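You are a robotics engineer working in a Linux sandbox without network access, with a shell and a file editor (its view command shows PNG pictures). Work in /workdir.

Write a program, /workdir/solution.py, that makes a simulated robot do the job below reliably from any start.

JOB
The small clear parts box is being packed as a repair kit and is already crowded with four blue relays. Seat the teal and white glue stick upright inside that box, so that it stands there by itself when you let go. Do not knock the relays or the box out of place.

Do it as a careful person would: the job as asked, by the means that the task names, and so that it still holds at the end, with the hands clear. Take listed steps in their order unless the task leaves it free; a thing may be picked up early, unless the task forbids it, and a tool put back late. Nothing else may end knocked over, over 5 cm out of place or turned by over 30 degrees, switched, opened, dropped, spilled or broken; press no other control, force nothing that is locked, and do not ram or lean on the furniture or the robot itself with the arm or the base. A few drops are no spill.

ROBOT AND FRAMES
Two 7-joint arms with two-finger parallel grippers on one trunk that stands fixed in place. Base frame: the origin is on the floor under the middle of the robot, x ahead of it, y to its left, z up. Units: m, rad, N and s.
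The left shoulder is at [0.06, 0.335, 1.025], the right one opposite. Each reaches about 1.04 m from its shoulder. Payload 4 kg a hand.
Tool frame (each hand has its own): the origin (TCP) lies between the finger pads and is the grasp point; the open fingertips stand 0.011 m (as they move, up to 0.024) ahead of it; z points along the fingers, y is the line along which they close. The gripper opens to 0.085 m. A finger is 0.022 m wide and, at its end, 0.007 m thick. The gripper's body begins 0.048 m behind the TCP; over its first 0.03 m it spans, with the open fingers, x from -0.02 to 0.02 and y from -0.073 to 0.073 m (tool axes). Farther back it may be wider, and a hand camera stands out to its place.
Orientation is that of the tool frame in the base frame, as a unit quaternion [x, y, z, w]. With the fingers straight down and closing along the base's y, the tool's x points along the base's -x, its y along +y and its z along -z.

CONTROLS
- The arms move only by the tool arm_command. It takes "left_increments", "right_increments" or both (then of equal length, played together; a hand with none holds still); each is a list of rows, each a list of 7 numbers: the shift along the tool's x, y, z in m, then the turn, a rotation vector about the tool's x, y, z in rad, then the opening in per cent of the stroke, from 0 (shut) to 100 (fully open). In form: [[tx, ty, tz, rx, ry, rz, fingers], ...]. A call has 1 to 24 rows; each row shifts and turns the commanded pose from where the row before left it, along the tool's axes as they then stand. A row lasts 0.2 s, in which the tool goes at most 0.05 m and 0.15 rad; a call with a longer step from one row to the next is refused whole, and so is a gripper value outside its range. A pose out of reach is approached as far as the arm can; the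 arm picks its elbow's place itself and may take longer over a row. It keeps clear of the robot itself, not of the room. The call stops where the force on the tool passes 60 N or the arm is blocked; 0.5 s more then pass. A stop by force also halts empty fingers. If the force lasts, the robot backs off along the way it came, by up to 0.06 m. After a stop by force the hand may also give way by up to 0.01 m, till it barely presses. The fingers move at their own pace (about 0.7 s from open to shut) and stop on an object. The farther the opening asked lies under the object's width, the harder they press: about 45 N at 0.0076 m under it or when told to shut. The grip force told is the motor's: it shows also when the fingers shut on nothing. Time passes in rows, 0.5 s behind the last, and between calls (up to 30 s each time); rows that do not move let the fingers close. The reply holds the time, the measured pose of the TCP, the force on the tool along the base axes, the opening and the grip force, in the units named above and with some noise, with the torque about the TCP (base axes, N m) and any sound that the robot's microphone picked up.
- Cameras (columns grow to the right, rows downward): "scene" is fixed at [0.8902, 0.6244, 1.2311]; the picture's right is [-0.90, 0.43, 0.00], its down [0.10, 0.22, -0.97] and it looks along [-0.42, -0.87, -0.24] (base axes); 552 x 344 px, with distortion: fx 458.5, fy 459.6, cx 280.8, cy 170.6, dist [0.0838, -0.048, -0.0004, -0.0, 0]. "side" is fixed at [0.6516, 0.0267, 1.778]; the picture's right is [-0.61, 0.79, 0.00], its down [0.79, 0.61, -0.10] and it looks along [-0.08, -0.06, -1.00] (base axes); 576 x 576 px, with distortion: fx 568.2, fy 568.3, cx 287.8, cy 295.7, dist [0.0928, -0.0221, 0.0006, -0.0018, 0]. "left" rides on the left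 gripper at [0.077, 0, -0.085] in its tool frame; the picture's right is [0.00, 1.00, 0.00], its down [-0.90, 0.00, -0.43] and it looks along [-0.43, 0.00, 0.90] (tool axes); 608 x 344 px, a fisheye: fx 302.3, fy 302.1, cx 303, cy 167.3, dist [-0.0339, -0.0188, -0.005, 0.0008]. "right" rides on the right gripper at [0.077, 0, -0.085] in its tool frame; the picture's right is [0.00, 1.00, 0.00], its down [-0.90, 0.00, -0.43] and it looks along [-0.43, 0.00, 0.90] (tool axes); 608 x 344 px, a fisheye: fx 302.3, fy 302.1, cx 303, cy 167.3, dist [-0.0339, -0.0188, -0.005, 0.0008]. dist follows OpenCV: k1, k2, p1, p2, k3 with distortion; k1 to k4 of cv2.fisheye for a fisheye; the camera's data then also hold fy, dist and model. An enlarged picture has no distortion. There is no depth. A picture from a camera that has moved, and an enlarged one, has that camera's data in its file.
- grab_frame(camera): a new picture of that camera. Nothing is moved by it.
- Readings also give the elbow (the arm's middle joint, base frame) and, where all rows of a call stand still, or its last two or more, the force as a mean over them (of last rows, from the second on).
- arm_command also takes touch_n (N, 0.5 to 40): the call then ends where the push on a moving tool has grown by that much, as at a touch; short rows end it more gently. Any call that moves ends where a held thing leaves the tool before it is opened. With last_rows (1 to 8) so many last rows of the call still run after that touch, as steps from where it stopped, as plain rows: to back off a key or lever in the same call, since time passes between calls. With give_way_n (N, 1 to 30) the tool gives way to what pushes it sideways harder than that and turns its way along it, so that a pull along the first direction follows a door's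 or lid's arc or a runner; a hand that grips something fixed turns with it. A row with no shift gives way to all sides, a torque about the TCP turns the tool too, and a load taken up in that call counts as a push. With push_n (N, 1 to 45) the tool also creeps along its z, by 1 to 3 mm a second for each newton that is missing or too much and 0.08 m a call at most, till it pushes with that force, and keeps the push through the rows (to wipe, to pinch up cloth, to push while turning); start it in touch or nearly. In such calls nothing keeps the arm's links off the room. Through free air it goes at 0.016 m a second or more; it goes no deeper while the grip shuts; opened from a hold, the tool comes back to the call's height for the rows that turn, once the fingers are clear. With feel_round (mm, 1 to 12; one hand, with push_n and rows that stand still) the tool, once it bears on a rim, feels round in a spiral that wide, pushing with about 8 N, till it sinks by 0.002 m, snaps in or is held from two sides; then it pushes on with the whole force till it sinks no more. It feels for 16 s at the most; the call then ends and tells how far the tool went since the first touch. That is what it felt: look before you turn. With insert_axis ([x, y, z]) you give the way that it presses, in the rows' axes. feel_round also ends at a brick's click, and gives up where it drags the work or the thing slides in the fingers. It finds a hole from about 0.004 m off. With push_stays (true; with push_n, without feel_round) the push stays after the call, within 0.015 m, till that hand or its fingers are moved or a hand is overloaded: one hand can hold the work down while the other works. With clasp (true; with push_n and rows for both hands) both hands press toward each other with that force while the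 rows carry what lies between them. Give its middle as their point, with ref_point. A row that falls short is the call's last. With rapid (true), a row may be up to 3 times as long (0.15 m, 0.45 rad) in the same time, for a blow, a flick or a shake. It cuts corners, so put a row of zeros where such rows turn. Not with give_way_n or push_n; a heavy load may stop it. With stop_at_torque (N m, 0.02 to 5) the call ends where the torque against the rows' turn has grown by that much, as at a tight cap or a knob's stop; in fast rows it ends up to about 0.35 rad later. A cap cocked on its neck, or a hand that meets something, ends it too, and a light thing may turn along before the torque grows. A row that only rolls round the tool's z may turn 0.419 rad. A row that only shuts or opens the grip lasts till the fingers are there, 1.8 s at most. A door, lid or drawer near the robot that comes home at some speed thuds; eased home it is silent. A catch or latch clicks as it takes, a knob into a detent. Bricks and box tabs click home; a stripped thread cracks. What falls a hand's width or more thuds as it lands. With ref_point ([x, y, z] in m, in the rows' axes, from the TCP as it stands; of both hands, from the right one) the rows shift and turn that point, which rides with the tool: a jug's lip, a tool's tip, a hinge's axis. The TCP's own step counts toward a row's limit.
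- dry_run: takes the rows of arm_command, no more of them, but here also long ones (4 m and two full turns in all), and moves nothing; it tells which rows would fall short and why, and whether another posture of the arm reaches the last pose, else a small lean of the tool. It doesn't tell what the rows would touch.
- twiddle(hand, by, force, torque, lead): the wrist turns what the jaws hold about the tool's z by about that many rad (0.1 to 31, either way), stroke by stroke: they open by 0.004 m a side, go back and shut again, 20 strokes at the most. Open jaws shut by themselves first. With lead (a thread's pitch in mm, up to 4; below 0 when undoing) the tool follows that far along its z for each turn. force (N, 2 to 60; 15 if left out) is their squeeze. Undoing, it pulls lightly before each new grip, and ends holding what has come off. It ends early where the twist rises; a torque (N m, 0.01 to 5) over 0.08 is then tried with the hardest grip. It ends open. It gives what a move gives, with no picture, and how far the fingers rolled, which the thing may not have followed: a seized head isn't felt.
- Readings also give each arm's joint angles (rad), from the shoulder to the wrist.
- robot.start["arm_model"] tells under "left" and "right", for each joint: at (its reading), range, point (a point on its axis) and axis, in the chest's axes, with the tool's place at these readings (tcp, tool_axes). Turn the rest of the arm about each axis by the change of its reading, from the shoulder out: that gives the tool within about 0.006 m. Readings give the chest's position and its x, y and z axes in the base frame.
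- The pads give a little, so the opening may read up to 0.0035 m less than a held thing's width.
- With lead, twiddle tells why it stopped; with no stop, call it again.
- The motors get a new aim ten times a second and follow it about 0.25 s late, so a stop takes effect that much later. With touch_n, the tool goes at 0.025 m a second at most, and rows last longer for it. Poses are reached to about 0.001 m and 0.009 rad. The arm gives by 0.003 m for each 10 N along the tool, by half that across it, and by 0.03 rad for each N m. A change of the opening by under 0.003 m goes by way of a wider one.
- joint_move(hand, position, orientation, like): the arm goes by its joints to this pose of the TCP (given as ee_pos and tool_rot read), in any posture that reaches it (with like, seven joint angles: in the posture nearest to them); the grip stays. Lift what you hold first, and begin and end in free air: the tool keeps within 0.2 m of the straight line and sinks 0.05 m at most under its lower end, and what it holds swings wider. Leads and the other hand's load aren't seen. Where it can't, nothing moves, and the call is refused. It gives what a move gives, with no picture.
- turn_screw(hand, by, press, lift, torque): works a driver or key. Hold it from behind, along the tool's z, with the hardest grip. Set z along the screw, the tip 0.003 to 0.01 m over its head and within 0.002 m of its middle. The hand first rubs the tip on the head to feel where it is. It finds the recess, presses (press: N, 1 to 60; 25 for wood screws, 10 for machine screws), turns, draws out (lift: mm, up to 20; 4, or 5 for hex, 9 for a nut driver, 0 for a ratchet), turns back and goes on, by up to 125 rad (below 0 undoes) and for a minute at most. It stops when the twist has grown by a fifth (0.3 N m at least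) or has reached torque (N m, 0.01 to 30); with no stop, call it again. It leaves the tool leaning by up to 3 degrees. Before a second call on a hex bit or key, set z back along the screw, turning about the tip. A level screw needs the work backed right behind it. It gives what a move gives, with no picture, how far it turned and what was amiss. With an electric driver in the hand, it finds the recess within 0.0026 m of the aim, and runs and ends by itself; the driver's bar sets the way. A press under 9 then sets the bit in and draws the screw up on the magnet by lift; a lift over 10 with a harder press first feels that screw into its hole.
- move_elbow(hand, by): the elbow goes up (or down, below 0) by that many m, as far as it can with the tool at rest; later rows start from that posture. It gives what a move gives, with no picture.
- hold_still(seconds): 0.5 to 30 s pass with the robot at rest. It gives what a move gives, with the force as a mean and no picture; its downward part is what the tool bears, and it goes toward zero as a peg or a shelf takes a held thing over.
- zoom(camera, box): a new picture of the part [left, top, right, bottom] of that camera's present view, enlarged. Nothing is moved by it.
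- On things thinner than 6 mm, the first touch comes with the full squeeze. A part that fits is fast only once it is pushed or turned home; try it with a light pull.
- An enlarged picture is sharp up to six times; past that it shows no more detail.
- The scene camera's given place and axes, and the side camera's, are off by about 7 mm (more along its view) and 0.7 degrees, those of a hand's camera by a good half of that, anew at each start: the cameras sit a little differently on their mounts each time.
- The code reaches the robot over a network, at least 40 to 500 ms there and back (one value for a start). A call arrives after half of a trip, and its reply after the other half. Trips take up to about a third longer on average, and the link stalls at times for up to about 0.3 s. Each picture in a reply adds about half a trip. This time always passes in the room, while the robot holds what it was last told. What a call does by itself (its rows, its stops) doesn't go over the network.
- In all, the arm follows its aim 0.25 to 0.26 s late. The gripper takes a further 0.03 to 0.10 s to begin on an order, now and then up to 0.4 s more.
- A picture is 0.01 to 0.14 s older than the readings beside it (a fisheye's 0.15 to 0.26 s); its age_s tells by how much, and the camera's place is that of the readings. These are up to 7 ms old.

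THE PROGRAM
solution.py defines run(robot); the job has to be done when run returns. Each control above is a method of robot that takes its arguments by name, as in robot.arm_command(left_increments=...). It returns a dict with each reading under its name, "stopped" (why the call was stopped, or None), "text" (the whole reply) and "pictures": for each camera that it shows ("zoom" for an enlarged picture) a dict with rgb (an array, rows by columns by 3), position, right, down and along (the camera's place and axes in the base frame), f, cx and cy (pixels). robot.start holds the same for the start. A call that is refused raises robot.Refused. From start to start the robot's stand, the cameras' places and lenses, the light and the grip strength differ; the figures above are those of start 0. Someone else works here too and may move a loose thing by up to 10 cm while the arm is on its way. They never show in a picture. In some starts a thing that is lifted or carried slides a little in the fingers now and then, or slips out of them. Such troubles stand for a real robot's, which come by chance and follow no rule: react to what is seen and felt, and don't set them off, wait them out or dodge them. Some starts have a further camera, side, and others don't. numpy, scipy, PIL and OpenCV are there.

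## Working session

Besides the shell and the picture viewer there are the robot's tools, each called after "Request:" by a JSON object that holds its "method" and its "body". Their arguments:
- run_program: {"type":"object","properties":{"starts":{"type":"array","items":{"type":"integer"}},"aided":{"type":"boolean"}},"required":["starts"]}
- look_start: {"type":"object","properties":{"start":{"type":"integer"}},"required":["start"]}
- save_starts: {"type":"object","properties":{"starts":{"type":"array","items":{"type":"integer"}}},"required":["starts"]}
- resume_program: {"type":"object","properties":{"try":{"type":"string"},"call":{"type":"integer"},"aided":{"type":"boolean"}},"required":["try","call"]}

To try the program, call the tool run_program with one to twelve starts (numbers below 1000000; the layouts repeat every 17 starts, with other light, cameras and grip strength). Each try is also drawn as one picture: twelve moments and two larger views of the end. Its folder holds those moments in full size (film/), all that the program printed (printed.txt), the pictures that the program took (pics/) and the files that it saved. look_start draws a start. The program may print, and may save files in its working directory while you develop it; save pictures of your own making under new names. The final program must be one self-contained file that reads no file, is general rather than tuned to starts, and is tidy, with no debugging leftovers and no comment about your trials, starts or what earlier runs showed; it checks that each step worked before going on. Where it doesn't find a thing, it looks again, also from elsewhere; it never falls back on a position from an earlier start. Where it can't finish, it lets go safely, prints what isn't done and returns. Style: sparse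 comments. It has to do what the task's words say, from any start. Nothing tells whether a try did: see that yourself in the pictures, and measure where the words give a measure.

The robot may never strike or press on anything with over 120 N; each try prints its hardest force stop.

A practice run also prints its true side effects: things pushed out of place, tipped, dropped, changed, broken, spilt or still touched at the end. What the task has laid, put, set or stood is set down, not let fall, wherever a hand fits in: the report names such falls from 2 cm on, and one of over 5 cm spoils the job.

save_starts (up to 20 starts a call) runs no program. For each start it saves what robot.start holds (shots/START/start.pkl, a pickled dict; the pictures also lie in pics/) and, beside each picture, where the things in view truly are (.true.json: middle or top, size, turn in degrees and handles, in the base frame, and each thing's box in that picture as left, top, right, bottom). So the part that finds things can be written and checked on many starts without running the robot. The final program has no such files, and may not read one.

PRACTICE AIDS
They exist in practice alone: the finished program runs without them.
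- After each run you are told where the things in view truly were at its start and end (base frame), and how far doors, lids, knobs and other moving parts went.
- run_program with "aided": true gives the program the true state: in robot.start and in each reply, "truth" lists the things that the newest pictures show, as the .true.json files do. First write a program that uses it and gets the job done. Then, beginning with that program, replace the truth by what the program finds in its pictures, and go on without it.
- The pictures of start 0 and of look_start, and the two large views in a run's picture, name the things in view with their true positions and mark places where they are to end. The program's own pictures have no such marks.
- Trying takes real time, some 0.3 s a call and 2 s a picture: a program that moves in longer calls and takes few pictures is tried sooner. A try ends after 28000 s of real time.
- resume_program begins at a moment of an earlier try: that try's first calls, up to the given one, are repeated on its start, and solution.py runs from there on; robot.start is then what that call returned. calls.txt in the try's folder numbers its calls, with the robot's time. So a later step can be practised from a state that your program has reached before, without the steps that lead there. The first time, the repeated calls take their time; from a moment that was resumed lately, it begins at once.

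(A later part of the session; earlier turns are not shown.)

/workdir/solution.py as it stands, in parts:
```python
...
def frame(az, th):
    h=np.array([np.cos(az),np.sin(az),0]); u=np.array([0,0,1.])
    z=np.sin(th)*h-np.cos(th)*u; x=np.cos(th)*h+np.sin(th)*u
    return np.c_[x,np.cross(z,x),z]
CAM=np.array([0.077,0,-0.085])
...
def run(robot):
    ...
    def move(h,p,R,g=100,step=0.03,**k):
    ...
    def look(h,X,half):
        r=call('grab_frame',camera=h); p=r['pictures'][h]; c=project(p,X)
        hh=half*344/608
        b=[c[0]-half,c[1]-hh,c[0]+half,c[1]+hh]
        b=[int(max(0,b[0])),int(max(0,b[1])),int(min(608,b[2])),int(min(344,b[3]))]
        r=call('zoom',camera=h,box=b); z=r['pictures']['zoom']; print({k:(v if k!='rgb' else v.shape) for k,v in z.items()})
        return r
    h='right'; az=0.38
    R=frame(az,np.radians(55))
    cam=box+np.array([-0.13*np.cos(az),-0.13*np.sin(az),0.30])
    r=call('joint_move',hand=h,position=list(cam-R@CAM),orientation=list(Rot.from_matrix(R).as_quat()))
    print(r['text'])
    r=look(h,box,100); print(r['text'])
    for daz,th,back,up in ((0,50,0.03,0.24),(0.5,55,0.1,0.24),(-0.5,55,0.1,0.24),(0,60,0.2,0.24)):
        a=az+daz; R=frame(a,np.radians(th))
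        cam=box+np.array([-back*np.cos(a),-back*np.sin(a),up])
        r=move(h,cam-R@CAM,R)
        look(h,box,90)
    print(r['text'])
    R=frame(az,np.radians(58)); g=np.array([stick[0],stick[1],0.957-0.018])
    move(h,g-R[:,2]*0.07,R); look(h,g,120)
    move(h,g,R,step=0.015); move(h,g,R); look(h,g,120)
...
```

Request:
{"method": "run_program", "body": {"starts": [1], "aided": true}}

```text
start 1: the program ran to its end; ended at 34 s after 37 calls; force stops 0; side effects: glue stick is still touched; picture: runs/002_start1/film.png
truly, at the start (base frame, m): glue stick middle [0.75, 0.02, 0.908], turned -90.0 degrees; clear parts box middle [0.87, -0.005, 0.885], turned -70.0 degrees
truly, at the end (base frame, m): glue stick middle [0.871, -0.004, 0.975], turned -89.0 degrees; clear parts box middle [0.87, -0.005, 0.885], turned -70.0 degrees; blue relay middle [0.883, 0.016, 0.869], turned -16.0 degrees; blue relay middle [0.893, -0.013, 0.869], turned 21.0 degrees; blue relay middle [0.846, 0.002, 0.869], turned -90.0 degrees; blue relay middle [0.856, -0.026, 0.869], turned -53.0 degrees; neighbour's low beige link wire middle [0.984, 0.145, 0.877], turned -80.0 degrees; neighbour's breadboard middle [0.983, 0.125, 0.871], turned -80.0 degrees; neighbour's tall red link wire middle [1.002, 0.133, 0.889], turned -80.0 degrees; neighbour's tall beige link wire middle [0.999, 0.123, 0.883], turned -80.0 degrees; neighbour's low brown link wire middle [0.995, 0.112, 0.877], turned -80.0 degrees; neighbour's low white link wire middle [1.005, 0.144, 0.881], turned -80.0 degrees; neighbour's tall white link wire middle [1.019, 0.121, 0.887], turned -80.0 degrees; esc key middle [0.882, -0.181, 0.876], slid to -0.0 (shut 0.0, open 0.001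); backtick key middle [0.864, -0.184, 0.876], slid to -0.0 (shut 0.0, open 0.001); neighbour's low red link wire middle [1.016, 0.11, 0.881], turned -80.0 degrees
truly, parts that move: backtick key slides from 0 (shut) to 1 (open) mm: -0 at the start, -0 to -0 on the way, -0 at the end; fn key slides from 0 (shut) to 1 (open) mm: -0 at the start, -0 to -0 on the way, -0 at the end; tab key slides from 0 (shut) to 1 (open) mm: -0 at the start, -0 to -0 on the way, -0 at the end; caps key slides from 0 (shut) to 1 (open) mm: -0 at the start, -0 to -0 on the way, -0 at the end; esc key slides from 0 (shut) to 1 (open) mm: -0 at the start, -0 to -0 on the way, -0 at the end; left shift key slides from 0 (shut) to 1 (open) mm: -0 at the start, -0 to -0 on the way, -0 at the end; 1 key slides from 0 (shut) to 1 (open) mm: -0 at the start, -0 to -0 on the way, -0 at the end; left ctrl key slides from 0 (shut) to 1 (open) mm: -0 at the start, -0 to -0 on the way, -0 at the end
0.9285, -0.005 ]), 'down': array([-0.7842, -0.3105, -0.5373]), 'along': array([ 0.4973,  0.2032, -0.8434]), 'f': 612.1, 'cx': 297.7, 'cy': 37.6, 'age_s': 0.193, 'rgb': (608, 608, 3)}
joint_move {'hand': 'left', 'position': [np.float64(0.822529458863502), np.float64(0.15705081583861522), np.float64(0.9806240925420274)], 'orientation': [np.float64(0.6547827669499139), np.float64(-0.44796099233825615), np.float64(0.502432488344207), np.float64(0.3437325589829803)]} -> None [] 31.6
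time: 31.6
left_ee_pos: [0.8225, 0.157, 0.9808]
left_tool_rot: [0.655, -0.448, 0.502, 0.344]
left_ft_force: [-0.3, 0.9, 0.3]
left_moment: [-0.01, 0.01, 0.0]
left_grip_width: 0.0854
left_finger_force: 0.1
left_joint angles: [-0.332, 1.19, -0.487, 0.885, -0.993, 1.065, 1.899]
left_elbow: [0.4245, 0.4622, 1.1846]
right_ee_pos: [0.8701, -0.0044, 1.0047]
right_tool_rot: [0.859, 0.164, 0.476, -0.093]
right_ft_force: [-0.2, -0.7, 0.0]
right_moment: [0.04, 0.01, -0.01]
right_grip_width: 0.0244
right_finger_force: 20.8
right_joint angles: [0.44, 0.873, 0.131, 1.114, -0.496, 0.162, 0.415]
right_elbow: [0.3554, -0.1988, 1.2908]
chest position: [0.0, 0.0, 1.0247]
chest axes: [[1.0, 0.0, 0.0], [0.0, 1.0, 0.0], [0.0, 0.0, 1.0]]
grab_frame {'camera': 'left'} -> None ['left'] None
zoom {'camera': 'left', 'box': [168, 52, 468, 222]} -> None ['zoom'] None
{'position': array([0.8003, 0.2148, 1.0782]), 'right': array([-9.325e-01, -3.612e-01,  8.000e-04]), 'down': array([-0.2361,  0.6076, -0.7584]), 'along': array([ 0.2734, -0.7074, -0.6518]), 'f': 516.1, 'cx': 266.0, 'cy': 369.8, 'age_s': 0.171, 'rgb': (608, 608, 3)}
grab_frame {'camera': 'scene'} -> None ['scene'] None
hold_still {'seconds': 1} -> None [] 33.8
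time: 33.8
left_ee_pos: [0.8225, 0.157, 0.9808]
left_tool_rot: [0.655, -0.449, 0.501, 0.343]
left_ft_force: [-0.2, 0.2, -0.5]
left_mean force: [-0.04, 0.04, 0.08]
left_moment: [-0.02, -0.01, -0.03]
left_grip_width: 0.0854
left_finger_force: 0.1
left_joint angles: [-0.332, 1.189, -0.487, 0.885, -0.993, 1.065, 1.899]
left_elbow: [0.4271, 0.4599, 1.1831]
right_ee_pos: [0.8701, -0.0045, 1.0047]
right_tool_rot: [0.859, 0.164, 0.476, -0.093]
right_ft_force: [0.4, -0.1, -0.4]
right_mean force: [0.11, -0.03, -0.52]
right_moment: [-0.01, 0.01, -0.01]
right_grip_width: 0.0244
right_finger_force: 21.1
right_joint angles: [0.44, 0.873, 0.131, 1.114, -0.496, 0.161, 0.415]
right_elbow: [0.3554, -0.1956, 1.2944]
chest position: [0.0, 0.0, 1.0247]
chest axes: [[1.0, 0.0, 0.0], [0.0, 1.0, 0.0], [0.0, 0.0, 1.0]]
```

```bash
cd /workdir; ls runs/002_start1 runs/002_start1/pics | grep -v json | tr '\n' ' '; grep -E "err|^\{'pos|arm_command" runs/002_start1/printed.txt | cut -c1-260; sed -n 18,26p runs/002_start1/printed.txt | cut -c1-400
```

```text
runs/002_start1: calls.txt film film.png log.pkl pics printed.txt solution.py  runs/002_start1/pics: 000_left.png 000_right.png 000_scene.png 000_side.png 003_right.png 004_zoom.png 006_right.png 007_zoom.png 009_right.png 010_zoom.png 013_right.png 014_zoom.png 016_right.png 017_zoom.png 019_right.png 020_zoom.png 024_right.png 025_zoom.png 027_right.png 028_zoom.png 030_right.png 031_zoom.png 035_right.png 036_zoom.png 038_left.png 040_zoom.png 041_scene.png {'position': array([ 0.7492, -0.0533,  1.1758]), 'right': array([ 0.3676, -0.9299, -0.001 ]), 'down': array([-0.8094, -0.3195, -0.4926]), 'along': array([ 0.4578,  0.1818, -0.8703]), 'f': 850.9, 'cx': 303.8, 'cy': 207.6, 'age_s': 0.177, 'rgb': (608, 608, 3)}
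arm_command {} -> None [] 7.3
  err [ 1.5 -0.9  0.6] [0.0002 0.0019 0.0044] [0.651, 0.929, 0.672, 1.016, -0.99, 0.552, 0.593] [0.333, -0.1275, 1.2737] [-0.9, 0.6, 1.8]
{'position': array([ 0.8431, -0.0171,  1.1151]), 'right': array([ 0.3746, -0.9272, -0.0021]), 'down': array([-0.8451, -0.3404, -0.4123]), 'along': array([ 0.3816,  0.1562, -0.911 ]), 'f': 899.2, 'cx': 311.1, 'cy': 4.4, 'age_s': 0.197, 'rgb': (608, 608, 3)}
arm_command {} -> None [] 9.4
  err [-1.2  1.1 -0.5] [ 0.0015 -0.0022  0.0005] [0.094, 0.846, -0.056, 1.127, -1.04, 0.667, 1.456] [0.3734, -0.3069, 1.3023] [-0.1, -0.5, -0.2]
{'position': array([ 0.8051, -0.0811,  1.1146]), 'right': array([ 0.7713, -0.6366, -0.0022]), 'down': array([-0.5545, -0.6701, -0.4935]), 'along': array([ 0.3127,  0.3818, -0.8698]), 'f': 956.7, 'cx': 300.1, 'cy': 188.8, 'age_s': 0.194, 'rgb': (608, 608, 3)}
arm_command {} -> None [] 12.5
  err [ 0.1 -0.4 -0.1] [-0.0051  0.0025 -0.    ] [1.15, 1.192, 1.442, 1.143, -0.979, 0.67, -0.23] [0.2294, 0.0249, 1.1756] [-0.2, 0.1, -1.2]
{'position': array([0.7707, 0.0068, 1.1159]), 'right': array([-0.1202, -0.9927,  0.0016]), 'down': array([-0.8655,  0.1041, -0.4899]), 'along': array([ 0.4862, -0.0602, -0.8718]), 'f': 956.7, 'cx': 307.6, 'cy': 188.8, 'age_s': 0.174, 'rgb': (608, 608, 3)}
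arm_command {} -> None [] 15.4
  err [-1.   0.5 -0.2] [-0.0005 -0.0023 -0.0041] [0.262, 0.555, -0.178, 1.812, -0.295, -0.281, 0.347] [0.2752, -0.2782, 1.3817] [0.2, -0.9, 0.2]
{'position': array([ 0.6833, -0.0781,  1.1158]), 'right': array([ 3.671e-01, -9.302e-01, -7.000e-04]), 'down': array([-0.7667, -0.3022, -0.5664]), 'along': array([ 0.5267,  0.2085, -0.8242]), 'f': 960.2, 'cx': 303.8, 'cy': 403.9, 'age_s': 0.19, 'rgb': (608, 60
arm_command {} -> None [] 17.0
  err [ 0.9 -0.5 -0.6] [ 0.0031 -0.0019  0.0012] [0.511, 0.609, -0.023, 1.785, -0.475, -0.293, 0.387] [0.2701, -0.219, 1.3688] [0.0, -0.5, 0.4]
{'position': array([ 0.6662, -0.0141,  1.085 ]), 'right': array([ 0.3731, -0.9277, -0.0027]), 'down': array([-0.7828, -0.3133, -0.5376]), 'along': array([ 0.4979,  0.2027, -0.8432]), 'f': 703.5, 'cx': 300.9, 'cy': 294.1, 'age_s': 0.203, 'rgb': (608, 608, 3)}
arm_command {} -> None [] 19.1
  err [0.  0.9 0.5] [0.0013 0.0023 0.0029] [0.508, 0.768, -0.007, 1.593, -0.466, -0.253, 0.386] [0.3179, -0.1942, 1.3274] [-0.7, -0.5, -0.7]
arm_command {} -> None [] 19.9
  err [-0.1 -0.5  0.7] [0.0013 0.0023 0.0029] [0.501, 0.768, -0.014, 1.597, -0.461, -0.257, 0.384] [0.3171, -0.1946, 1.3232] [0.1, -0.1, -0.5]
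{'position': array([0.721 , 0.0076, 1.0492]), 'right': array([ 0.3724, -0.9281, -0.0028]), 'down': array([-0.7842, -0.313 , -0.5358]), 'along': array([ 0.4964,  0.2018, -0.8444]), 'f': 639.8, 'cx': 309.7, 'cy': 89.7, 'age_s': 0.192, 'rgb': (608, 608, 3)}
arm_command {} -> None [] 21.6
  err [-0.7  0.3 -1. ] [-0.0015 -0.0046 -0.0062] [0.518, 0.77, 0.003, 1.6, -0.475, -0.269, 0.386] [0.3159, -0.1893, 1.326] [0.4, -0.2, 0.6]
{'position': array([0.72  , 0.0089, 1.0474]), 'right': array([ 0.3654, -0.9308,  0.0021]), 'down': array([-0.7833, -0.3088, -0.5395]), 'along': array([ 0.5028,  0.1955, -0.842 ]), 'f': 641.1, 'cx': 300.9, 'cy': 92.3, 'age_s': 0.188, 'rgb': (608, 608, 3)}
arm_command {} -> None [] 23.7
  err [0.1 0.3 1.2] [-0.0023  0.0026  0.0007] [0.606, 0.665, 0.154, 1.541, -0.545, -0.072, 0.408] [0.2763, -0.188, 1.3557] [-0.9, 0.9, 0.2]
{'position': array([0.7215, 0.0085, 1.1144]), 'right': array([ 3.720e-01, -9.282e-01, -2.000e-04]), 'down': array([-0.7853, -0.3146, -0.5333]), 'along': array([ 0.495 ,  0.1985, -0.8459]), 'f': 624.6, 'cx': 303.8, 'cy': 59.7, 'age_s': 0.199, 'rgb': (608, 608, 
arm_command {} -> None [] 26.7
  err [ 0.5 -1.  -1.8] [ 0.0035  0.001  -0.0007] [0.435, 0.874, 0.124, 1.117, -0.496, 0.155, 0.421] [0.3567, -0.1975, 1.2922] [1.1, -0.3, -0.7]
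arm_command {} -> None [] 27.5
  err [-0.1  1.   1.2] [0.0026 0.0008 0.001 ] [0.442, 0.873, 0.133, 1.114, -0.496, 0.162, 0.414] [0.353, -0.1981, 1.294] [-0.3, 0.1, -0.4]
{'position': array([ 0.8411, -0.0165,  1.1141]), 'right': array([ 0.3712, -0.9285, -0.005 ]), 'down': array([-0.7842, -0.3105, -0.5373]), 'along': array([ 0.4973,  0.2032, -0.8434]), 'f': 612.1, 'cx': 297.7, 'cy': 37.6, 'age_s': 0.193, 'rgb': (608, 608, 3)}
{'position': array([0.8003, 0.2148, 1.0782]), 'right': array([-9.325e-01, -3.612e-01,  8.000e-04]), 'down': array([-0.2361,  0.6076, -0.7584]), 'along': array([ 0.2734, -0.7074, -0.6518]), 'f': 516.1, 'cx': 266.0, 'cy': 369.8, 'age_s': 0.171, 'rgb': (608, 608,
right_elbow: [0.25, -0.1751, 1.3678]
chest position: [0.0, 0.0, 1.0247]
chest axes: [[1.0, 0.0, 0.0], [0.0, 1.0, 0.0], [0.0, 0.0, 1.0]]
grab_frame {'camera': 'right'} -> None ['right'] None
zoom {'camera': 'right', 'box': [203, 142, 403, 255]} -> None ['zoom'] None
{'position': array([ 0.7492, -0.0533,  1.1758]), 'right': array([ 0.3676, -0.9299, -0.001 ]), 'down': array([-0.8094, -0.3195, -0.4926]), 'along': array([ 0.4578,  0.1818, -0.8703]), 'f': 850.9, 'cx': 303.8, 'cy': 207.6, 'age_s': 0.177, 'rgb': (608, 608, 3)}
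2.81 times; it has an f, cx and cy of its own
arm_command {} -> None [] 7.3
  err [ 1.5 -0.9  0.6] [0.0002 0.0019 0.0044] [0.651, 0.929, 0.672, 1.016, -0.99, 0.552, 0.593] [0.333, -0.1275, 1.2737] [-0.9, 0.6, 1.8]
```

View /workdir/runs/002_start1/film.png

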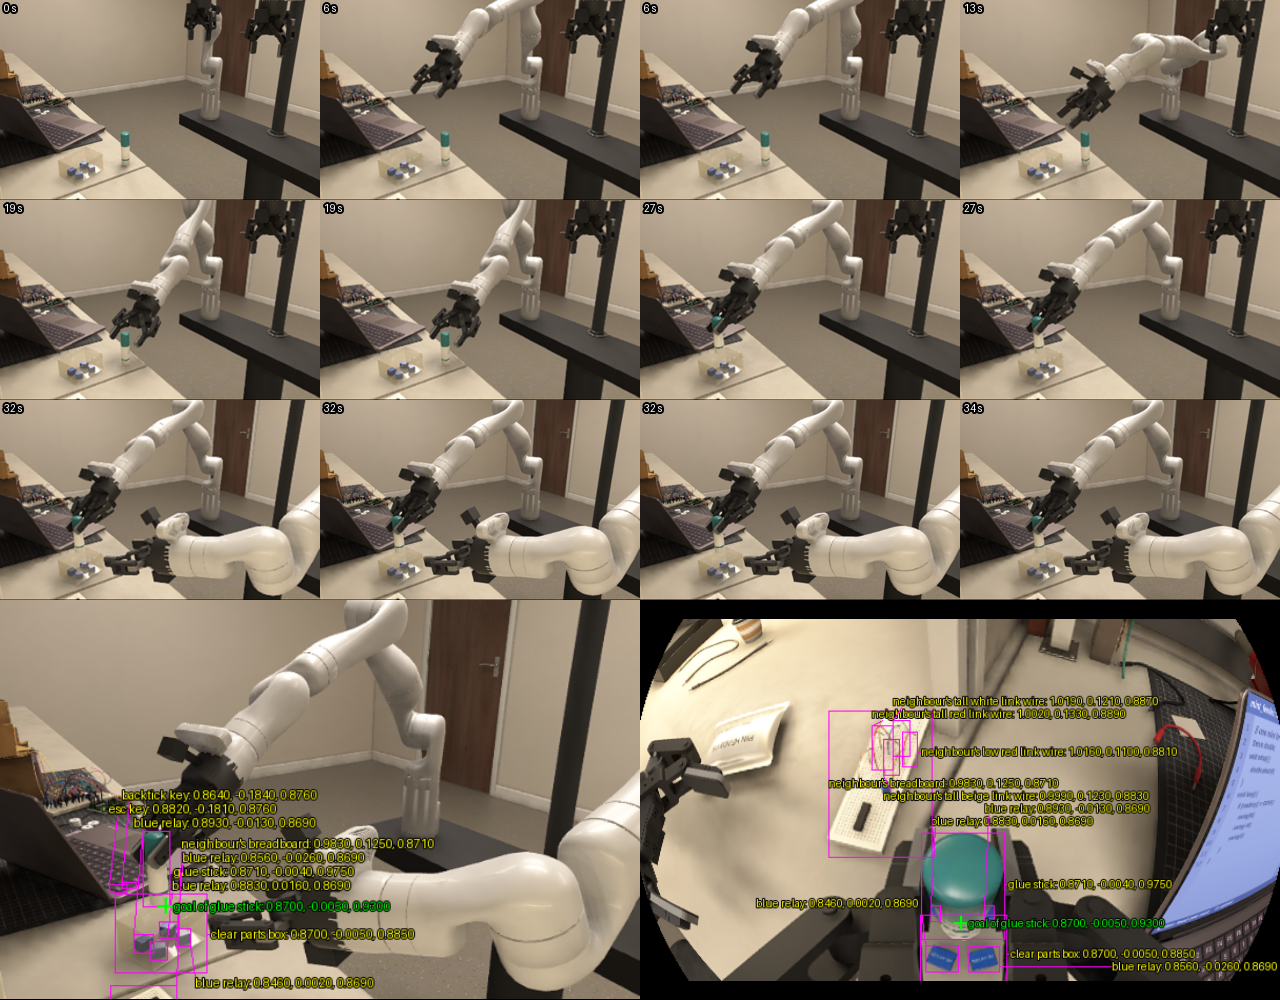

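```bash
cd /workdir; cat > grid.py <<'E'
import sys,cv2,numpy as np
def grid(ims,nc,out,w=None):
    if w: ims=[cv2.resize(i,(w,int(i.shape[0]*w/i.shape[1])),interpolation=cv2.INTER_AREA) for i in ims]
    H=max(i.shape[0] for i in ims); W=max(i.shape[1] for i in ims)
    ims=[cv2.copyMakeBorder(i,0,H-i.shape[0],0,W-i.shape[1],0) for i in ims]
    while len(ims)%nc: ims.append(ims[0]*0)
    cv2.imwrite(out,np.vstack([np.hstack(ims[i:i+nc]) for i in range(0,len(ims),nc)]))
if __name__=='__main__':
    ims=[]
    for f in sys.argv[4:]:
        i=cv2.imread(f); cv2.putText(i,f.split('/')[-1][:-4],(5,20),0,0.6,(0,255,0),2); ims.append(i)
    grid(ims,int(sys.argv[2]),sys.argv[1],int(sys.argv[3]))
E
P=runs/002_start1/pics; python3 grid.py pics/a.jpg 4 480 $P/*_zoom.png
```

```text
(no output)
```

View /workdir/pics/a.jpg

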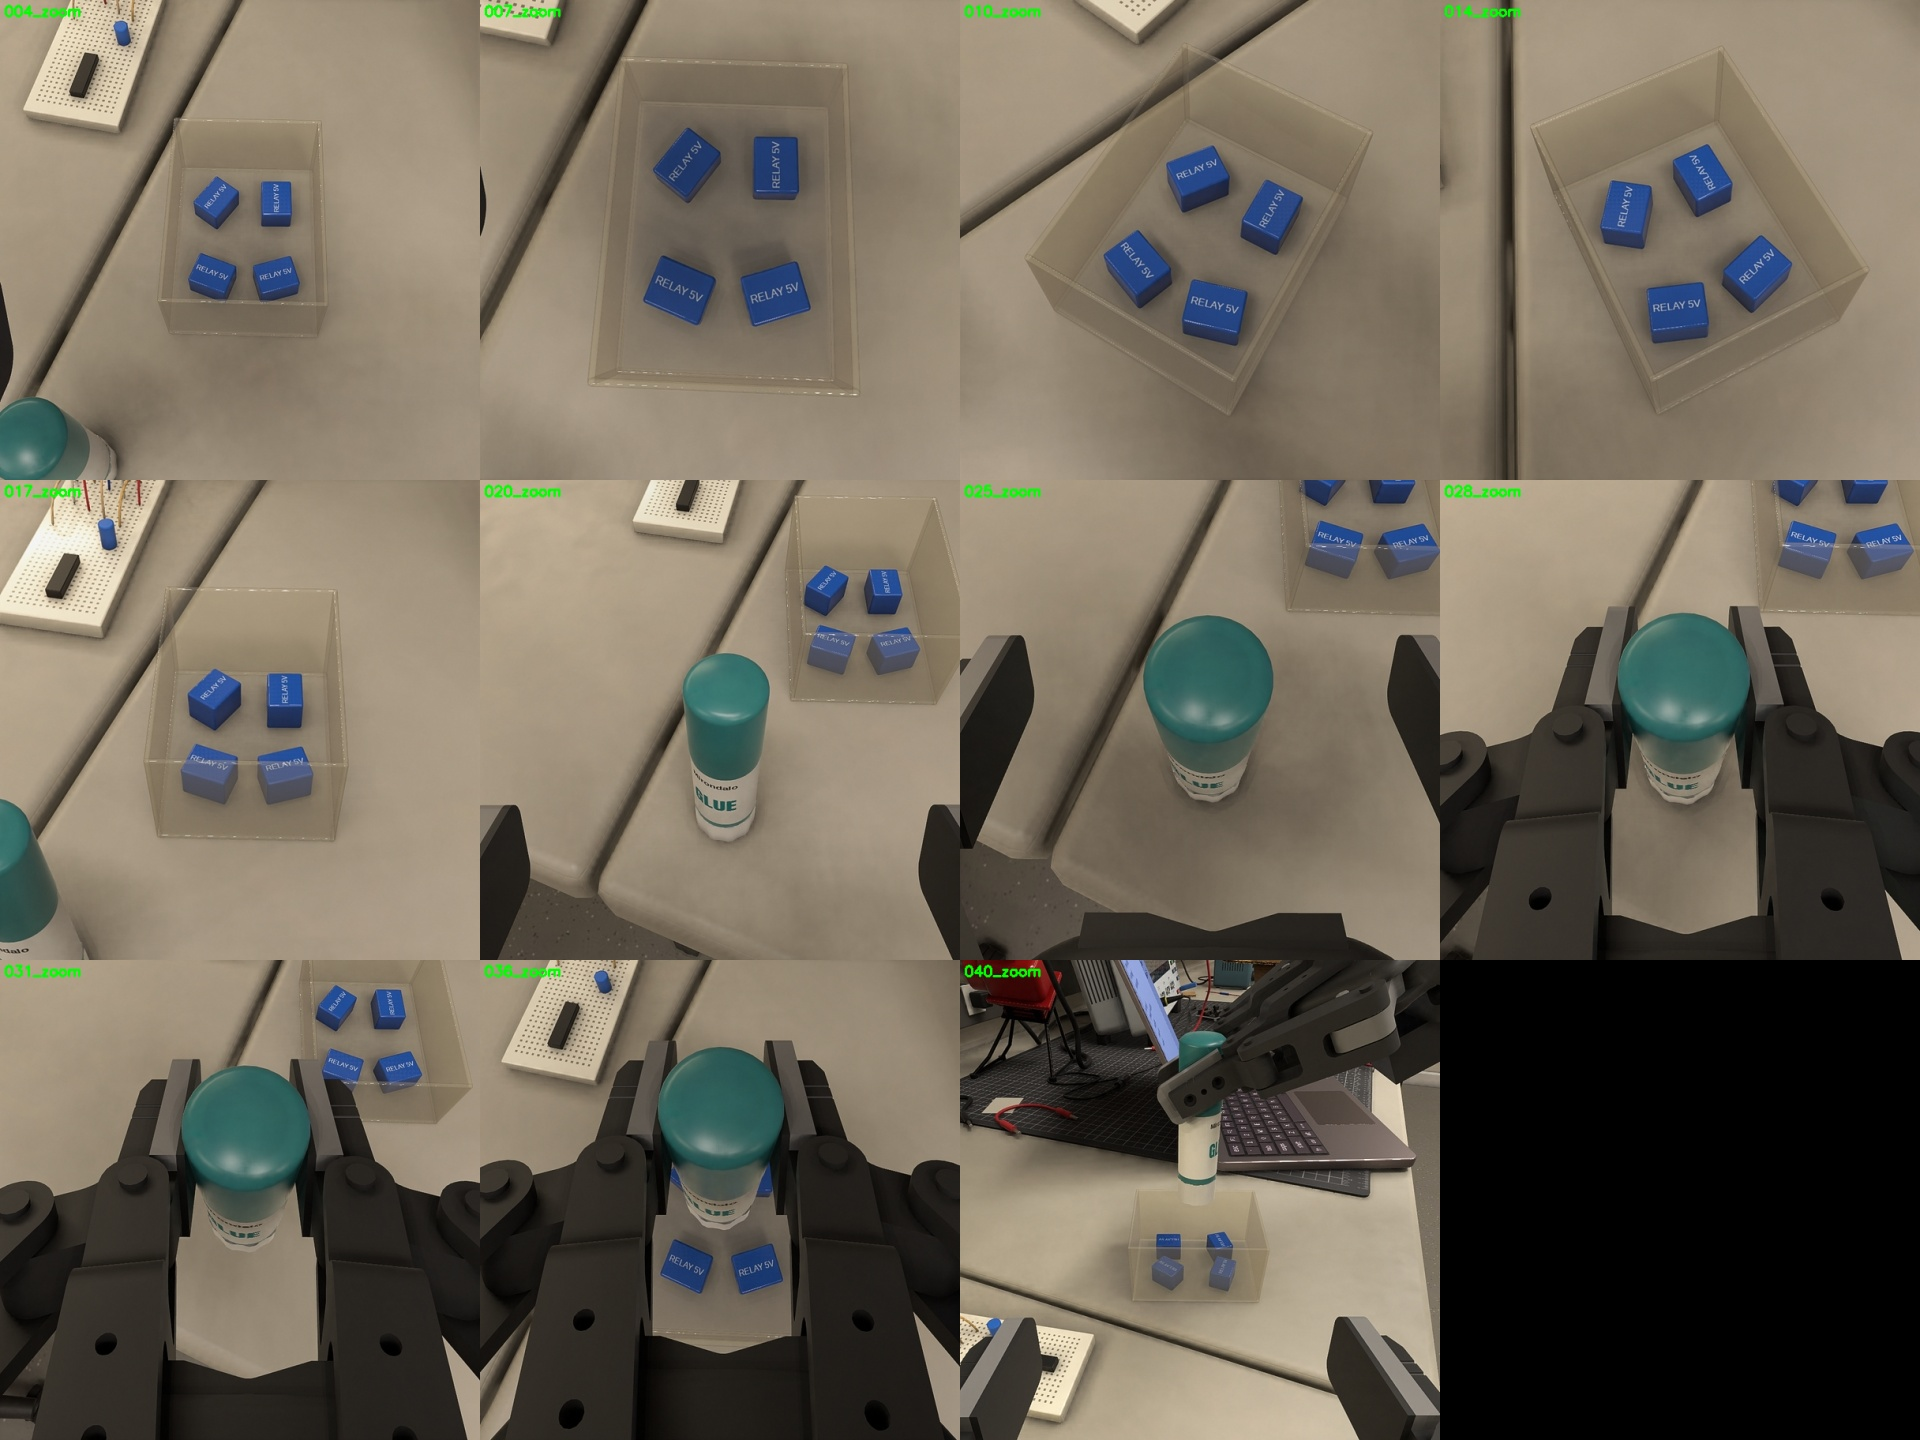

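```bash
cd /workdir; python3 - <<'E'
import numpy as np
R=[(0.883,0.016,-16),(0.893,-0.013,21),(0.846,0.002,-90),(0.856,-0.026,-53)]
xs,ys=np.meshgrid(np.arange(.86,.88,.0001),np.arange(-.015,.005,.0001))
D=[]
for x,y,a in R:
    a=np.radians(a);u=(xs-x)*np.cos(a)+(ys-y)*np.sin(a);v=-(xs-x)*np.sin(a)+(ys-y)*np.cos(a)
    D.append(np.hypot(np.maximum(abs(u)-.0095,0),np.maximum(abs(v)-.0075,0)))
D=np.array(D);m=D.min(0);i=np.unravel_index(m.argmax(),m.shape);print(xs[i],ys[i],m[i],D[:,i[0],i[1]])
E
cp solution.py explore1.py
python3 - <<'E'
s=open('/workdir/explore1.py').read()
i=s.index("    r=look(h,box,100)")
s=s[:i]+'''
    def show(r,tag): print(tag,r['time'],r[h+'_ee_pos'],r[h+'_tool_rot'],r[h+'_ft_force'],r.get(h+'_mean force'),r[h+'_grip_width'],r['stopped'])
    def rows(rs,tag,**k):
        r=robot.arm_command(**{h+'_increments':rs},**k); st['r']=r; show(r,tag); return r
    print('target',cam-R@CAM)
    for i in range(3): show(robot.hold_still(seconds=0.5),'hold')
    for i in range(8): rows([[0,0,0,0,0,0,100]],'zero')
    for i in range(3): rows([[0,0,0,0,0,0,100]]*4,'zero4')
    for i in range(6):
        rows([[0,0.0003,0,0,0,0,100]],'y+.3'); 
    for i in range(5):
        rows([[0,0.01,0,0,0,0,100]],'y+10'); rows([[0,-0.01,0,0,0,0,100]],'y-10'); 
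    for i in range(3): show(robot.hold_still(seconds=0.5),'hold')
    R=frame(az,np.radians(58)); g=np.array([stick[0],stick[1],0.957-0.018])
    move(h,g-R[:,2]*0.07,R); move(h,g,R,step=0.015); r=move(h,g,R,g=0); print(r['text'])
    r=move(h,g+[0,0,0.02],R,g=0,step=0.015)
    d=R.T@np.array([0,0,-0.002])
    for tn in (1,2,4):
        r=rows([[*d,0,0,0,0]]*15,'touch',touch_n=tn); print(r['text'].split('right_joint')[0].split('left_elbow')[-1], r['text'].split('chest axes')[-1],list(r))
        show(robot.hold_still(seconds=1),'hold')
        rows([[*(-d*5),0,0,0,0]]*2,'up')
    r=rows([[*d,0,0,0,0]]*15,'touch',touch_n=2)
    rows([[0,0,0,0,0,0,45]],'open')
    rows([[0,0,-0.02,0,0,0,45]]*4,'back')
    print(robot.dry_run(right_increments=[[0,0,0.6,0,0,0,100]]))
    r=robot.zoom(camera='right',box=[250,250,350,344]); print({k:v for k,v in r.items() if k not in('pictures','truth')})
    r=robot.zoom(camera='right',box=[250,120,350,220]); print({k:v for k,v in r['pictures']['zoom'].items() if k not in('rgb',)})
    r=robot.zoom(camera='right',box=[20.5,20.5,120.5,120.5]); print({k:v for k,v in r['pictures']['zoom'].items() if k not in('rgb',)})
    r=robot.zoom(camera='right',box=[0,0,608,344]); print({k:v for k,v in r['pictures']['zoom'].items() if k not in('rgb',)})
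    r=robot.zoom(camera='scene',box=[0,200,200,344]); print({k:v for k,v in r['pictures']['zoom'].items() if k not in('rgb',)})
'''
s=s.replace("print(r['text'])\n\n    def show","\n    def show")
open('/workdir/solution.py','w').write(s)
E
```

```text
0.8681999999999991 -0.003000000000000072 0.01469999999999911 [0.01484341 0.01470975 0.0147     0.01615737]
```

Request:
{"method": "run_program", "body": {"starts": [0], "aided": true}}

```text
start 0: the program ran to its end; ended at 81 s after 56 calls; force stops 0; side effects: none; picture: runs/003_start0/film.png
truly, at the start (base frame, m): glue stick middle [0.65, 0.02, 0.908], turned -90.0 degrees; clear parts box middle [0.77, -0.005, 0.885], turned -70.0 degrees; fn key middle [0.7, -0.211, 0.876], slid to -0.0 (shut 0.0, open 0.001); left ctrl key middle [0.707, -0.229, 0.876], slid to -0.0 (shut 0.0, open 0.001); left alt key middle [0.715, -0.246, 0.876], slid to -0.0 (shut 0.0, open 0.001); left shift key middle [0.721, -0.215, 0.876], slid to -0.0 (shut 0.0, open 0.001); blue relay middle [0.746, 0.002, 0.869], turned -90.0 degrees; menu key middle [0.723, -0.266, 0.876], slid to -0.0 (shut 0.0, open 0.001); caps key middle [0.735, -0.204, 0.876], slid to -0.0 (shut 0.0, open 0.001); z key middle [0.733, -0.244, 0.876], slid to -0.0 (shut 0.0, open 0.001); a key middle [0.745, -0.228, 0.876], slid to -0.0 (shut 0.0, open 0.001); x key middle [0.74, -0.261, 0.876], slid to -0.0 (shut 0.0, open 0.001); tab key middle [0.75, -0.195, 0.876], slid to -0.0 (shut 0.0, open 0.001); blue relay middle [0.756, -0.026, 0.869], turned -53.0 degrees; s key middle [0.752, -0.245, 0.876], slid to -0.0 (shut 0.0, open 0.001); c key middle [0.748, -0.278, 0.876], slid to -0.0 (shut 0.0, open 0.001)
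truly, at the end (base frame, m): glue stick middle [0.652, 0.021, 0.908], turned -90.0 degrees; clear parts box middle [0.77, -0.005, 0.885], turned -70.0 degrees; blue relay middle [0.746, 0.002, 0.869], turned -90.0 degrees; blue relay middle [0.756, -0.026, 0.869], turned -53.0 degrees; blue relay middle [0.783, 0.015, 0.869], turned -16.0 degrees; blue relay middle [0.793, -0.013, 0.869], turned 21.0 degrees; fn key middle [0.7, -0.211, 0.876], slid to -0.0 (shut 0.0, open 0.001); caps key middle [0.735, -0.204, 0.876], slid to -0.0 (shut 0.0, open 0.001); left shift key middle [0.721, -0.215, 0.876], slid to -0.0 (shut 0.0, open 0.001); tab key middle [0.75, -0.195, 0.876], slid to -0.0 (shut 0.0, open 0.001); backtick key middle [0.764, -0.184, 0.876], slid to -0.0 (shut 0.0, open 0.001); left ctrl key middle [0.707, -0.229, 0.876], slid to -0.0 (shut 0.0, open 0.001); esc key middle [0.782, -0.181, 0.876], slid to -0.0 (shut 0.0, open 0.001); 1 key middle [0.771, -0.201, 0.876], slid to -0.0 (shut 0.0, open 0.001); q key middle [0.759, -0.217, 0.876], slid to -0.0 (shut 0.0, open 0.001); left alt key middle [0.715, -0.246, 0.876], slid to -0.0 (shut 0.0, open 0.001)
truly, parts that move: fn key slides from 0 (shut) to 1 (open) mm: -0 at the start, -0 to -0 on the way, -0 at the end; left ctrl key slides from 0 (shut) to 1 (open) mm: -0 at the start, -0 to -0 on the way, -0 at the end; left alt key slides from 0 (shut) to 1 (open) mm: -0 at the start, -0 to -0 on the way, -0 at the end; left shift key slides from 0 (shut) to 1 (open) mm: -0 at the start, -0 to -0 on the way, -0 at the end; menu key slides from 0 (shut) to 1 (open) mm: -0 at the start, -0 to -0 on the way, -0 at the end; caps key slides from 0 (shut) to 1 (open) mm: -0 at the start, -0 to -0 on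 the way, -0 at the end; z key slides from 0 (shut) to 1 (open) mm: -0 at the start, -0 to -0 on the way, -0 at the end; a key slides from 0 (shut) to 1 (open) mm: -0 at the start, -0 to -0 on the way, -0 at the end
, 'centre': [0.721, -0.215, 0.876], 'handles': [[0.721, -0.215, 0.877]], 'moves': 'slides', 'axis': [0.0, 0.0, -1.0], 'now': -0.0, 'shut_open': [0.0, 0.001]}, {'name': 'tab key', 'centre': [0.75, -0.195, 0.876], 'handles': [[0.75, -0.195, 0.877]], 'moves': 'slides', 'axis': [0.0, 0.0, -1.0], 'now': -0.0, 'shut_open': [0.0, 0.001]}, {'name': 'backtick key', 'centre': [0.764, -0.184, 0.876], 'handles': [[0.764, -0.184, 0.877]], 'moves': 'slides', 'axis': [0.0, 0.0, -1.0], 'now': -0.0, 'shut_open': [0.0, 0.001]}, {'name': 'left ctrl key', 'centre': [0.707, -0.229, 0.876], 'handles': [[0.707, -0.229, 0.877]], 'moves': 'slides', 'axis': [0.0, 0.0, -1.0], 'now': -0.0, 'shut_open': [0.0, 0.001]}, {'name': 'esc key', 'centre': [0.782, -0.181, 0.876], 'handles': [[0.782, -0.181, 0.877]], 'moves': 'slides', 'axis': [0.0, 0.0, -1.0], 'now': -0.0, 'shut_open': [0.0, 0.001]}, {'name': '1 key', 'centre': [0.771, -0.201, 0.876], 'handles': [[0.771, -0.201, 0.877]], 'moves': 'slides', 'axis': [0.0, 0.0, -1.0], 'now': -0.0, 'shut_open': [0.0, 0.001]}, {'name': 'q key', 'centre': [0.759, -0.217, 0.876], 'handles': [[0.759, -0.217, 0.877]], 'moves': 'slides', 'axis': [0.0, 0.0, -1.0], 'now': -0.0, 'shut_open': [0.0, 0.001]}, {'name': 'left alt key', 'centre': [0.715, -0.246, 0.876], 'handles': [[0.715, -0.246, 0.877]], 'moves': 'slides', 'axis': [0.0, 0.0, -1.0], 'now': -0.0, 'shut_open': [0.0, 0.001]}], 'pictures': {}}
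{'stopped': None, 'text': '4.98 times; it has an f, cx and cy of its own', '4.98 times; it has an f, cx and cy of its own': ''}
{'position': array([ 0.5599, -0.0163,  1.0906]), 'right': array([ 0.3726, -0.928 , -0.    ]), 'down': array([-0.7812, -0.3137, -0.5397]), 'along': array([ 0.5009,  0.2012, -0.8419]), 'f': 1797.1, 'cx': 322.5, 'cy': 287.2, 'age_s': 0.206}
{'position': array([ 0.5599, -0.0163,  1.0906]), 'right': array([ 0.3726, -0.928 , -0.    ]), 'down': array([-0.7812, -0.3137, -0.5397]), 'along': array([ 0.5009,  0.2011, -0.8419]), 'f': 309.9, 'cx': 664.4, 'cy': 664.4, 'age_s': 0.204}
{'position': array([ 0.5599, -0.0163,  1.0906]), 'right': array([ 0.3726, -0.928 , -0.    ]), 'down': array([-0.7812, -0.3137, -0.5398]), 'along': array([ 0.5009,  0.2012, -0.8418]), 'f': 141.8, 'cx': 303.8, 'cy': 303.8, 'age_s': 0.195}
{'position': array([0.8902, 0.6244, 1.2311]), 'right': array([-0.9017,  0.4324,  0.    ]), 'down': array([ 0.105 ,  0.2189, -0.9701]), 'along': array([-0.4194, -0.8747, -0.2427]), 'f': 1117.4, 'cx': 673.5, 'cy': -70.0, 'age_s': 0.034}
```

```bash
cd /workdir; ls runs; head -75 runs/003_start0/printed.txt | grep -v -E "^(left|chest)" | cut -c1-200
```

```text
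002_start1
003_start0
joint_move {'hand': 'right', 'position': [np.float64(0.672919756101402), np.float64(-0.04377508441488198), np.float64(1.0651712954999089)], 'orientation': [np.float64(0.8710483947759122), np.float64(0
target [ 0.67291976 -0.04377508  1.0651713 ]
hold 7.4 [0.6727, -0.044, 1.0648] [0.871, 0.168, 0.452, -0.088] [0.3, 0.2, -0.1] [0.0, 0.17, 0.15] 0.0854 None
hold 8.8 [0.6727, -0.044, 1.0647] [0.871, 0.168, 0.452, -0.088] [-0.7, -0.8, 0.6] [-0.04, 0.18, 0.09] 0.0854 None
hold 10.1 [0.6727, -0.044, 1.0647] [0.871, 0.168, 0.452, -0.088] [-0.1, 0.4, 0.1] [0.39, -0.06, -0.12] 0.0854 None
zero 11.1 [0.6727, -0.044, 1.0647] [0.871, 0.168, 0.452, -0.088] [-0.7, 1.2, 0.3] [0.26, 0.19, 0.01] 0.0854 None
zero 12.2 [0.6727, -0.044, 1.0648] [0.871, 0.168, 0.452, -0.088] [-0.2, 0.2, -0.5] [-0.28, -0.08, -0.08] 0.0854 None
zero 13.2 [0.6727, -0.044, 1.0648] [0.871, 0.168, 0.452, -0.088] [-0.4, -0.2, -0.1] [0.08, 0.13, 0.11] 0.0854 None
zero 14.3 [0.6727, -0.044, 1.0647] [0.871, 0.168, 0.452, -0.088] [-0.2, -0.4, -0.7] [-0.05, -0.21, -0.04] 0.0854 None
zero 15.4 [0.6727, -0.044, 1.0647] [0.871, 0.168, 0.452, -0.088] [-0.7, 0.3, 0.7] [0.01, -0.11, -0.14] 0.0854 None
zero 16.4 [0.6727, -0.044, 1.0648] [0.871, 0.168, 0.452, -0.088] [0.1, 0.5, 0.0] [-0.13, -0.01, 0.1] 0.0854 None
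zero 17.5 [0.6727, -0.044, 1.0648] [0.871, 0.168, 0.452, -0.088] [-0.1, -0.4, -0.6] [-0.25, -0.03, 0.21] 0.0854 None
zero 18.6 [0.6727, -0.044, 1.0647] [0.871, 0.168, 0.452, -0.088] [0.0, -0.5, 0.0] [-0.34, -0.28, 0.49] 0.0854 None
zero4 20.2 [0.6727, -0.044, 1.0647] [0.871, 0.168, 0.452, -0.088] [0.3, 0.3, -0.8] [-0.15, -0.07, -0.01] 0.0854 None
zero4 21.9 [0.6727, -0.044, 1.0648] [0.871, 0.168, 0.452, -0.088] [0.4, 0.7, 0.0] [-0.1, -0.06, 0.18] 0.0854 None
zero4 23.5 [0.6727, -0.044, 1.0648] [0.871, 0.168, 0.452, -0.088] [0.5, 0.0, 0.4] [0.2, -0.14, -0.21] 0.0854 None
y+.3 24.6 [0.6727, -0.044, 1.0647] [0.871, 0.168, 0.452, -0.088] [-0.2, -0.1, -0.1] None 0.0854 None
y+.3 25.7 [0.6727, -0.044, 1.0647] [0.871, 0.168, 0.452, -0.088] [-0.5, -0.4, 0.2] None 0.0854 None
y+.3 26.8 [0.6733, -0.0457, 1.0649] [0.871, 0.168, 0.452, -0.088] [-0.7, 0.6, -0.1] None 0.0854 None
y+.3 27.8 [0.6733, -0.0456, 1.065] [0.871, 0.168, 0.452, -0.088] [-0.3, 0.0, 0.7] None 0.0854 None
y+.3 28.8 [0.6733, -0.0455, 1.065] [0.871, 0.168, 0.452, -0.088] [0.2, -0.2, 0.3] None 0.0854 None
y+.3 29.9 [0.6743, -0.0459, 1.0661] [0.871, 0.169, 0.452, -0.089] [0.4, 0.1, 0.2] None 0.0854 None
y+10 31.1 [0.6769, -0.0543, 1.066] [0.871, 0.168, 0.452, -0.088] [0.6, -0.3, -0.2] None 0.0854 None
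y-10 32.2 [0.6735, -0.0458, 1.0663] [0.871, 0.168, 0.453, -0.088] [-0.5, 0.4, -0.2] None 0.0854 None
y+10 33.2 [0.6766, -0.0545, 1.0651] [0.871, 0.168, 0.452, -0.088] [1.2, -0.1, 0.2] None 0.0854 None
y-10 34.3 [0.6731, -0.0465, 1.0647] [0.871, 0.168, 0.453, -0.088] [0.4, 0.3, -0.3] None 0.0854 None
y+10 35.4 [0.6757, -0.0542, 1.0651] [0.871, 0.168, 0.453, -0.088] [-0.3, -0.5, -0.5] None 0.0854 None
y-10 36.5 [0.673, -0.0458, 1.0659] [0.871, 0.168, 0.453, -0.088] [0.1, -0.2, -0.1] None 0.0854 None
y+10 37.6 [0.6771, -0.0546, 1.0654] [0.871, 0.168, 0.453, -0.088] [-0.4, -0.8, 0.0] None 0.0854 None
y-10 38.7 [0.6741, -0.0455, 1.0651] [0.871, 0.168, 0.453, -0.088] [-0.4, -0.3, 0.3] None 0.0854 None
y+10 39.8 [0.6776, -0.053, 1.0656] [0.871, 0.169, 0.452, -0.089] [-0.3, 0.0, -0.3] None 0.0854 None
y-10 40.8 [0.6748, -0.0457, 1.0646] [0.871, 0.168, 0.453, -0.088] [-0.2, -0.1, 0.3] None 0.0854 None
hold 42.2 [0.6746, -0.0449, 1.0651] [0.871, 0.168, 0.453, -0.088] [0.9, 0.0, -0.6] [-0.12, -0.33, -0.04] 0.0854 None
hold 43.5 [0.6746, -0.0449, 1.0651] [0.871, 0.168, 0.453, -0.088] [0.5, -0.6, -0.4] [0.14, -0.16, -0.21] 0.0854 None
hold 44.9 [0.6746, -0.0449, 1.0651] [0.871, 0.168, 0.453, -0.088] [1.0, 0.0, -0.8] [0.06, 0.3, -0.14] 0.0854 None
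arm_command {} -> None [] 46.8
  err [-0.2  1.3 -0.9] [ 0.0001  0.0003 -0.0026] [0.52, 0.492, -0.202, 2.054, -0.698, -0.517, 0.539] [0.2352, -0.2356, 1.3971] [0.6, -0.7, -0.4]
arm_command {} -> None [] 48.6
  err [-0.4 -0.3  2.6] [-0.0004  0.003  -0.0027] [0.497, 0.646, -0.188, 1.895, -0.641, -0.497, 0.532] [0.2848, -0.214, 1.3624] [-0.8, -0.5, 0.4]
arm_command {} -> None [] 50.2
  err [-0.5 -0.5 -1. ] [-0.0049 -0.0034  0.0035] [0.489, 0.654, -0.199, 1.902, -0.616, -0.515, 0.522] [0.2873, -0.214, 1.3595] [-0.2, -0.3, -0.4]
time: 50.2
right_ee_pos: [0.6495, 0.0195, 0.938]
right_tool_rot: [0.858, 0.168, 0.477, -0.09]
right_ft_force: [-0.2, -0.3, -0.4]
right_moment: [-0.03, 0.03, -0.01]
right_grip_width: 0.0244
right_finger_force: 44.9
right_joint angles: [0.489, 0.654, -0.199, 1.902, -0.616, -0.515, 0.522]
right_elbow: [0.2873, -0.214, 1.3595]
right joints allow a turn about the tool's z of: [5.934, -6.109]
arm_command {} -> None [] 51.6
  err [0.2 0.6 0.1] [0.0016 0.0006 0.0028] [0.51, 0.609, -0.166, 1.883, -0.668, -0.447, 0.559] [0.2744, -0.2165, 1.371] [0.0, -0.1, 0.0]
touch 54.9 [0.6503, 0.0195, 0.9381] [0.859, 0.167, 0.476, -0.093] [-0.3, -0.4, 0.6] None 0.0244 stopped in row 12 (right hand): the force on the tool changed by as much as was asked; the commanded pos
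: [0.1741, 0.3379, 1.4303]
right_ee_pos: [0.6503, 0.0195, 0.9381]
right_tool_rot: [0.859, 0.167, 0.476, -0.093]
right_ft_force: [-0.3, -0.4, 0.6]
right_moment: [-0.02, -0.01, -0.02]
right_grip_width: 0.0244
right_finger_force: 44.2
 : [[1.0, 0.0, 0.0], [0.0, 1.0, 0.0], [0.0, 0.0, 1.0]]
stopped in row 12 (right hand): the force on the tool changed by as much as was asked; the commanded pose now lies on the row's line, as far along as the tool got ['stopped', 'text', 'time', 'left_ee_
hold 56.7 [0.6493, 0.02, 0.9379] [0.859, 0.167, 0.475, -0.093] [0.4, 0.0, 0.2] [0.26, -0.16, 0.51] 0.0244 None
up 58.1 [0.6493, 0.0202, 0.9581] [0.859, 0.166, 0.475, -0.093] [0.5, 1.1, -0.1] None 0.0244 None
```

```bash
cd /workdir; tail -n +76 runs/003_start0/printed.txt | grep -E "^(touch|hold|up|open|back|\{'stopped|\{'pos)" | cut -c1-330; cat runs/003_start0/calls.txt | tail -8 | cut -c1-200
```

```text
touch 61.4 [0.6504, 0.0197, 0.9381] [0.859, 0.167, 0.476, -0.093] [0.5, -1.1, -0.4] None 0.0244 stopped in row 12 (right hand): the force on the tool changed by as much as was asked; the commanded pose now lies on the row's line, as far along as the tool got
hold 63.2 [0.6503, 0.0198, 0.9381] [0.859, 0.167, 0.475, -0.093] [-0.1, -0.5, -0.1] [0.18, 0.02, 0.44] 0.0244 None
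up 64.5 [0.6505, 0.02, 0.9591] [0.859, 0.166, 0.475, -0.093] [0.3, -0.3, -0.4] None 0.0244 None
touch 68.0 [0.6507, 0.02, 0.938] [0.858, 0.166, 0.477, -0.093] [-0.5, -0.3, 0.9] None 0.0244 stopped in row 13 (right hand): the force on the tool changed by as much as was asked; the commanded pose now lies on the row's line, as far along as the tool got
hold 69.9 [0.6506, 0.0202, 0.938] [0.858, 0.166, 0.477, -0.093] [-0.2, -0.2, 0.1] [0.12, -0.23, 0.19] 0.0244 None
up 71.1 [0.6504, 0.02, 0.958] [0.858, 0.167, 0.477, -0.094] [0.0, 0.1, 0.2] None 0.0244 None
touch 74.5 [0.6516, 0.0199, 0.9381] [0.858, 0.166, 0.477, -0.093] [0.5, 0.8, 0.8] None 0.0244 stopped in row 13 (right hand): the force on the tool changed by as much as was asked; the commanded pose now lies on the row's line, as far along as the tool got
open 75.8 [0.6515, 0.0199, 0.9379] [0.858, 0.166, 0.477, -0.093] [0.3, 0.7, 0.0] [0.0, -0.17, 0.06] 0.0389 None
back 77.6 [0.5883, -0.0048, 0.9811] [0.858, 0.166, 0.477, -0.093] [0.0, -0.1, -0.9] None 0.0389 None
{'stopped': None, 'text': 'right hand would fall short: row 1 (row 1: joint 4 at its end (1 is at the shoulder); short by 0.162 m and 0.0 rad; no clear posture reaches the last pose from here)', 'right hand would fall short': 'row 1 (row 1: joint 4 at its end (1 is at the shoulder); short by 0.162 m and 0.0 rad; no clear posture
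{'stopped': None, 'text': '4.98 times; it has an f, cx and cy of its own', '4.98 times; it has an f, cx and cy of its own': ''}
{'position': array([ 0.5599, -0.0163,  1.0906]), 'right': array([ 0.3726, -0.928 , -0.    ]), 'down': array([-0.7812, -0.3137, -0.5397]), 'along': array([ 0.5009,  0.2012, -0.8419]), 'f': 1797.1, 'cx': 322.5, 'cy': 287.2, 'age_s': 0.206}
{'position': array([ 0.5599, -0.0163,  1.0906]), 'right': array([ 0.3726, -0.928 , -0.    ]), 'down': array([-0.7812, -0.3137, -0.5397]), 'along': array([ 0.5009,  0.2011, -0.8419]), 'f': 309.9, 'cx': 664.4, 'cy': 664.4, 'age_s': 0.204}
{'position': array([ 0.5599, -0.0163,  1.0906]), 'right': array([ 0.3726, -0.928 , -0.    ]), 'down': array([-0.7812, -0.3137, -0.5398]), 'along': array([ 0.5009,  0.2012, -0.8418]), 'f': 141.8, 'cx': 303.8, 'cy': 303.8, 'age_s': 0.195}
{'position': array([0.8902, 0.6244, 1.2311]), 'right': array([-0.9017,  0.4324,  0.    ]), 'down': array([ 0.105 ,  0.2189, -0.9701]), 'along': array([-0.4194, -0.8747, -0.2427]), 'f': 1117.4, 'cx': 673.5, 'cy': -70.0, 'age_s': 0.034}
49 75.8 s arm_command
50 77.6 s arm_command
51 78.0 s dry_run
52 78.3 s zoom
53 78.8 s zoom
54 79.3 s zoom
55 79.8 s zoom
56 80.3 s zoom
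```

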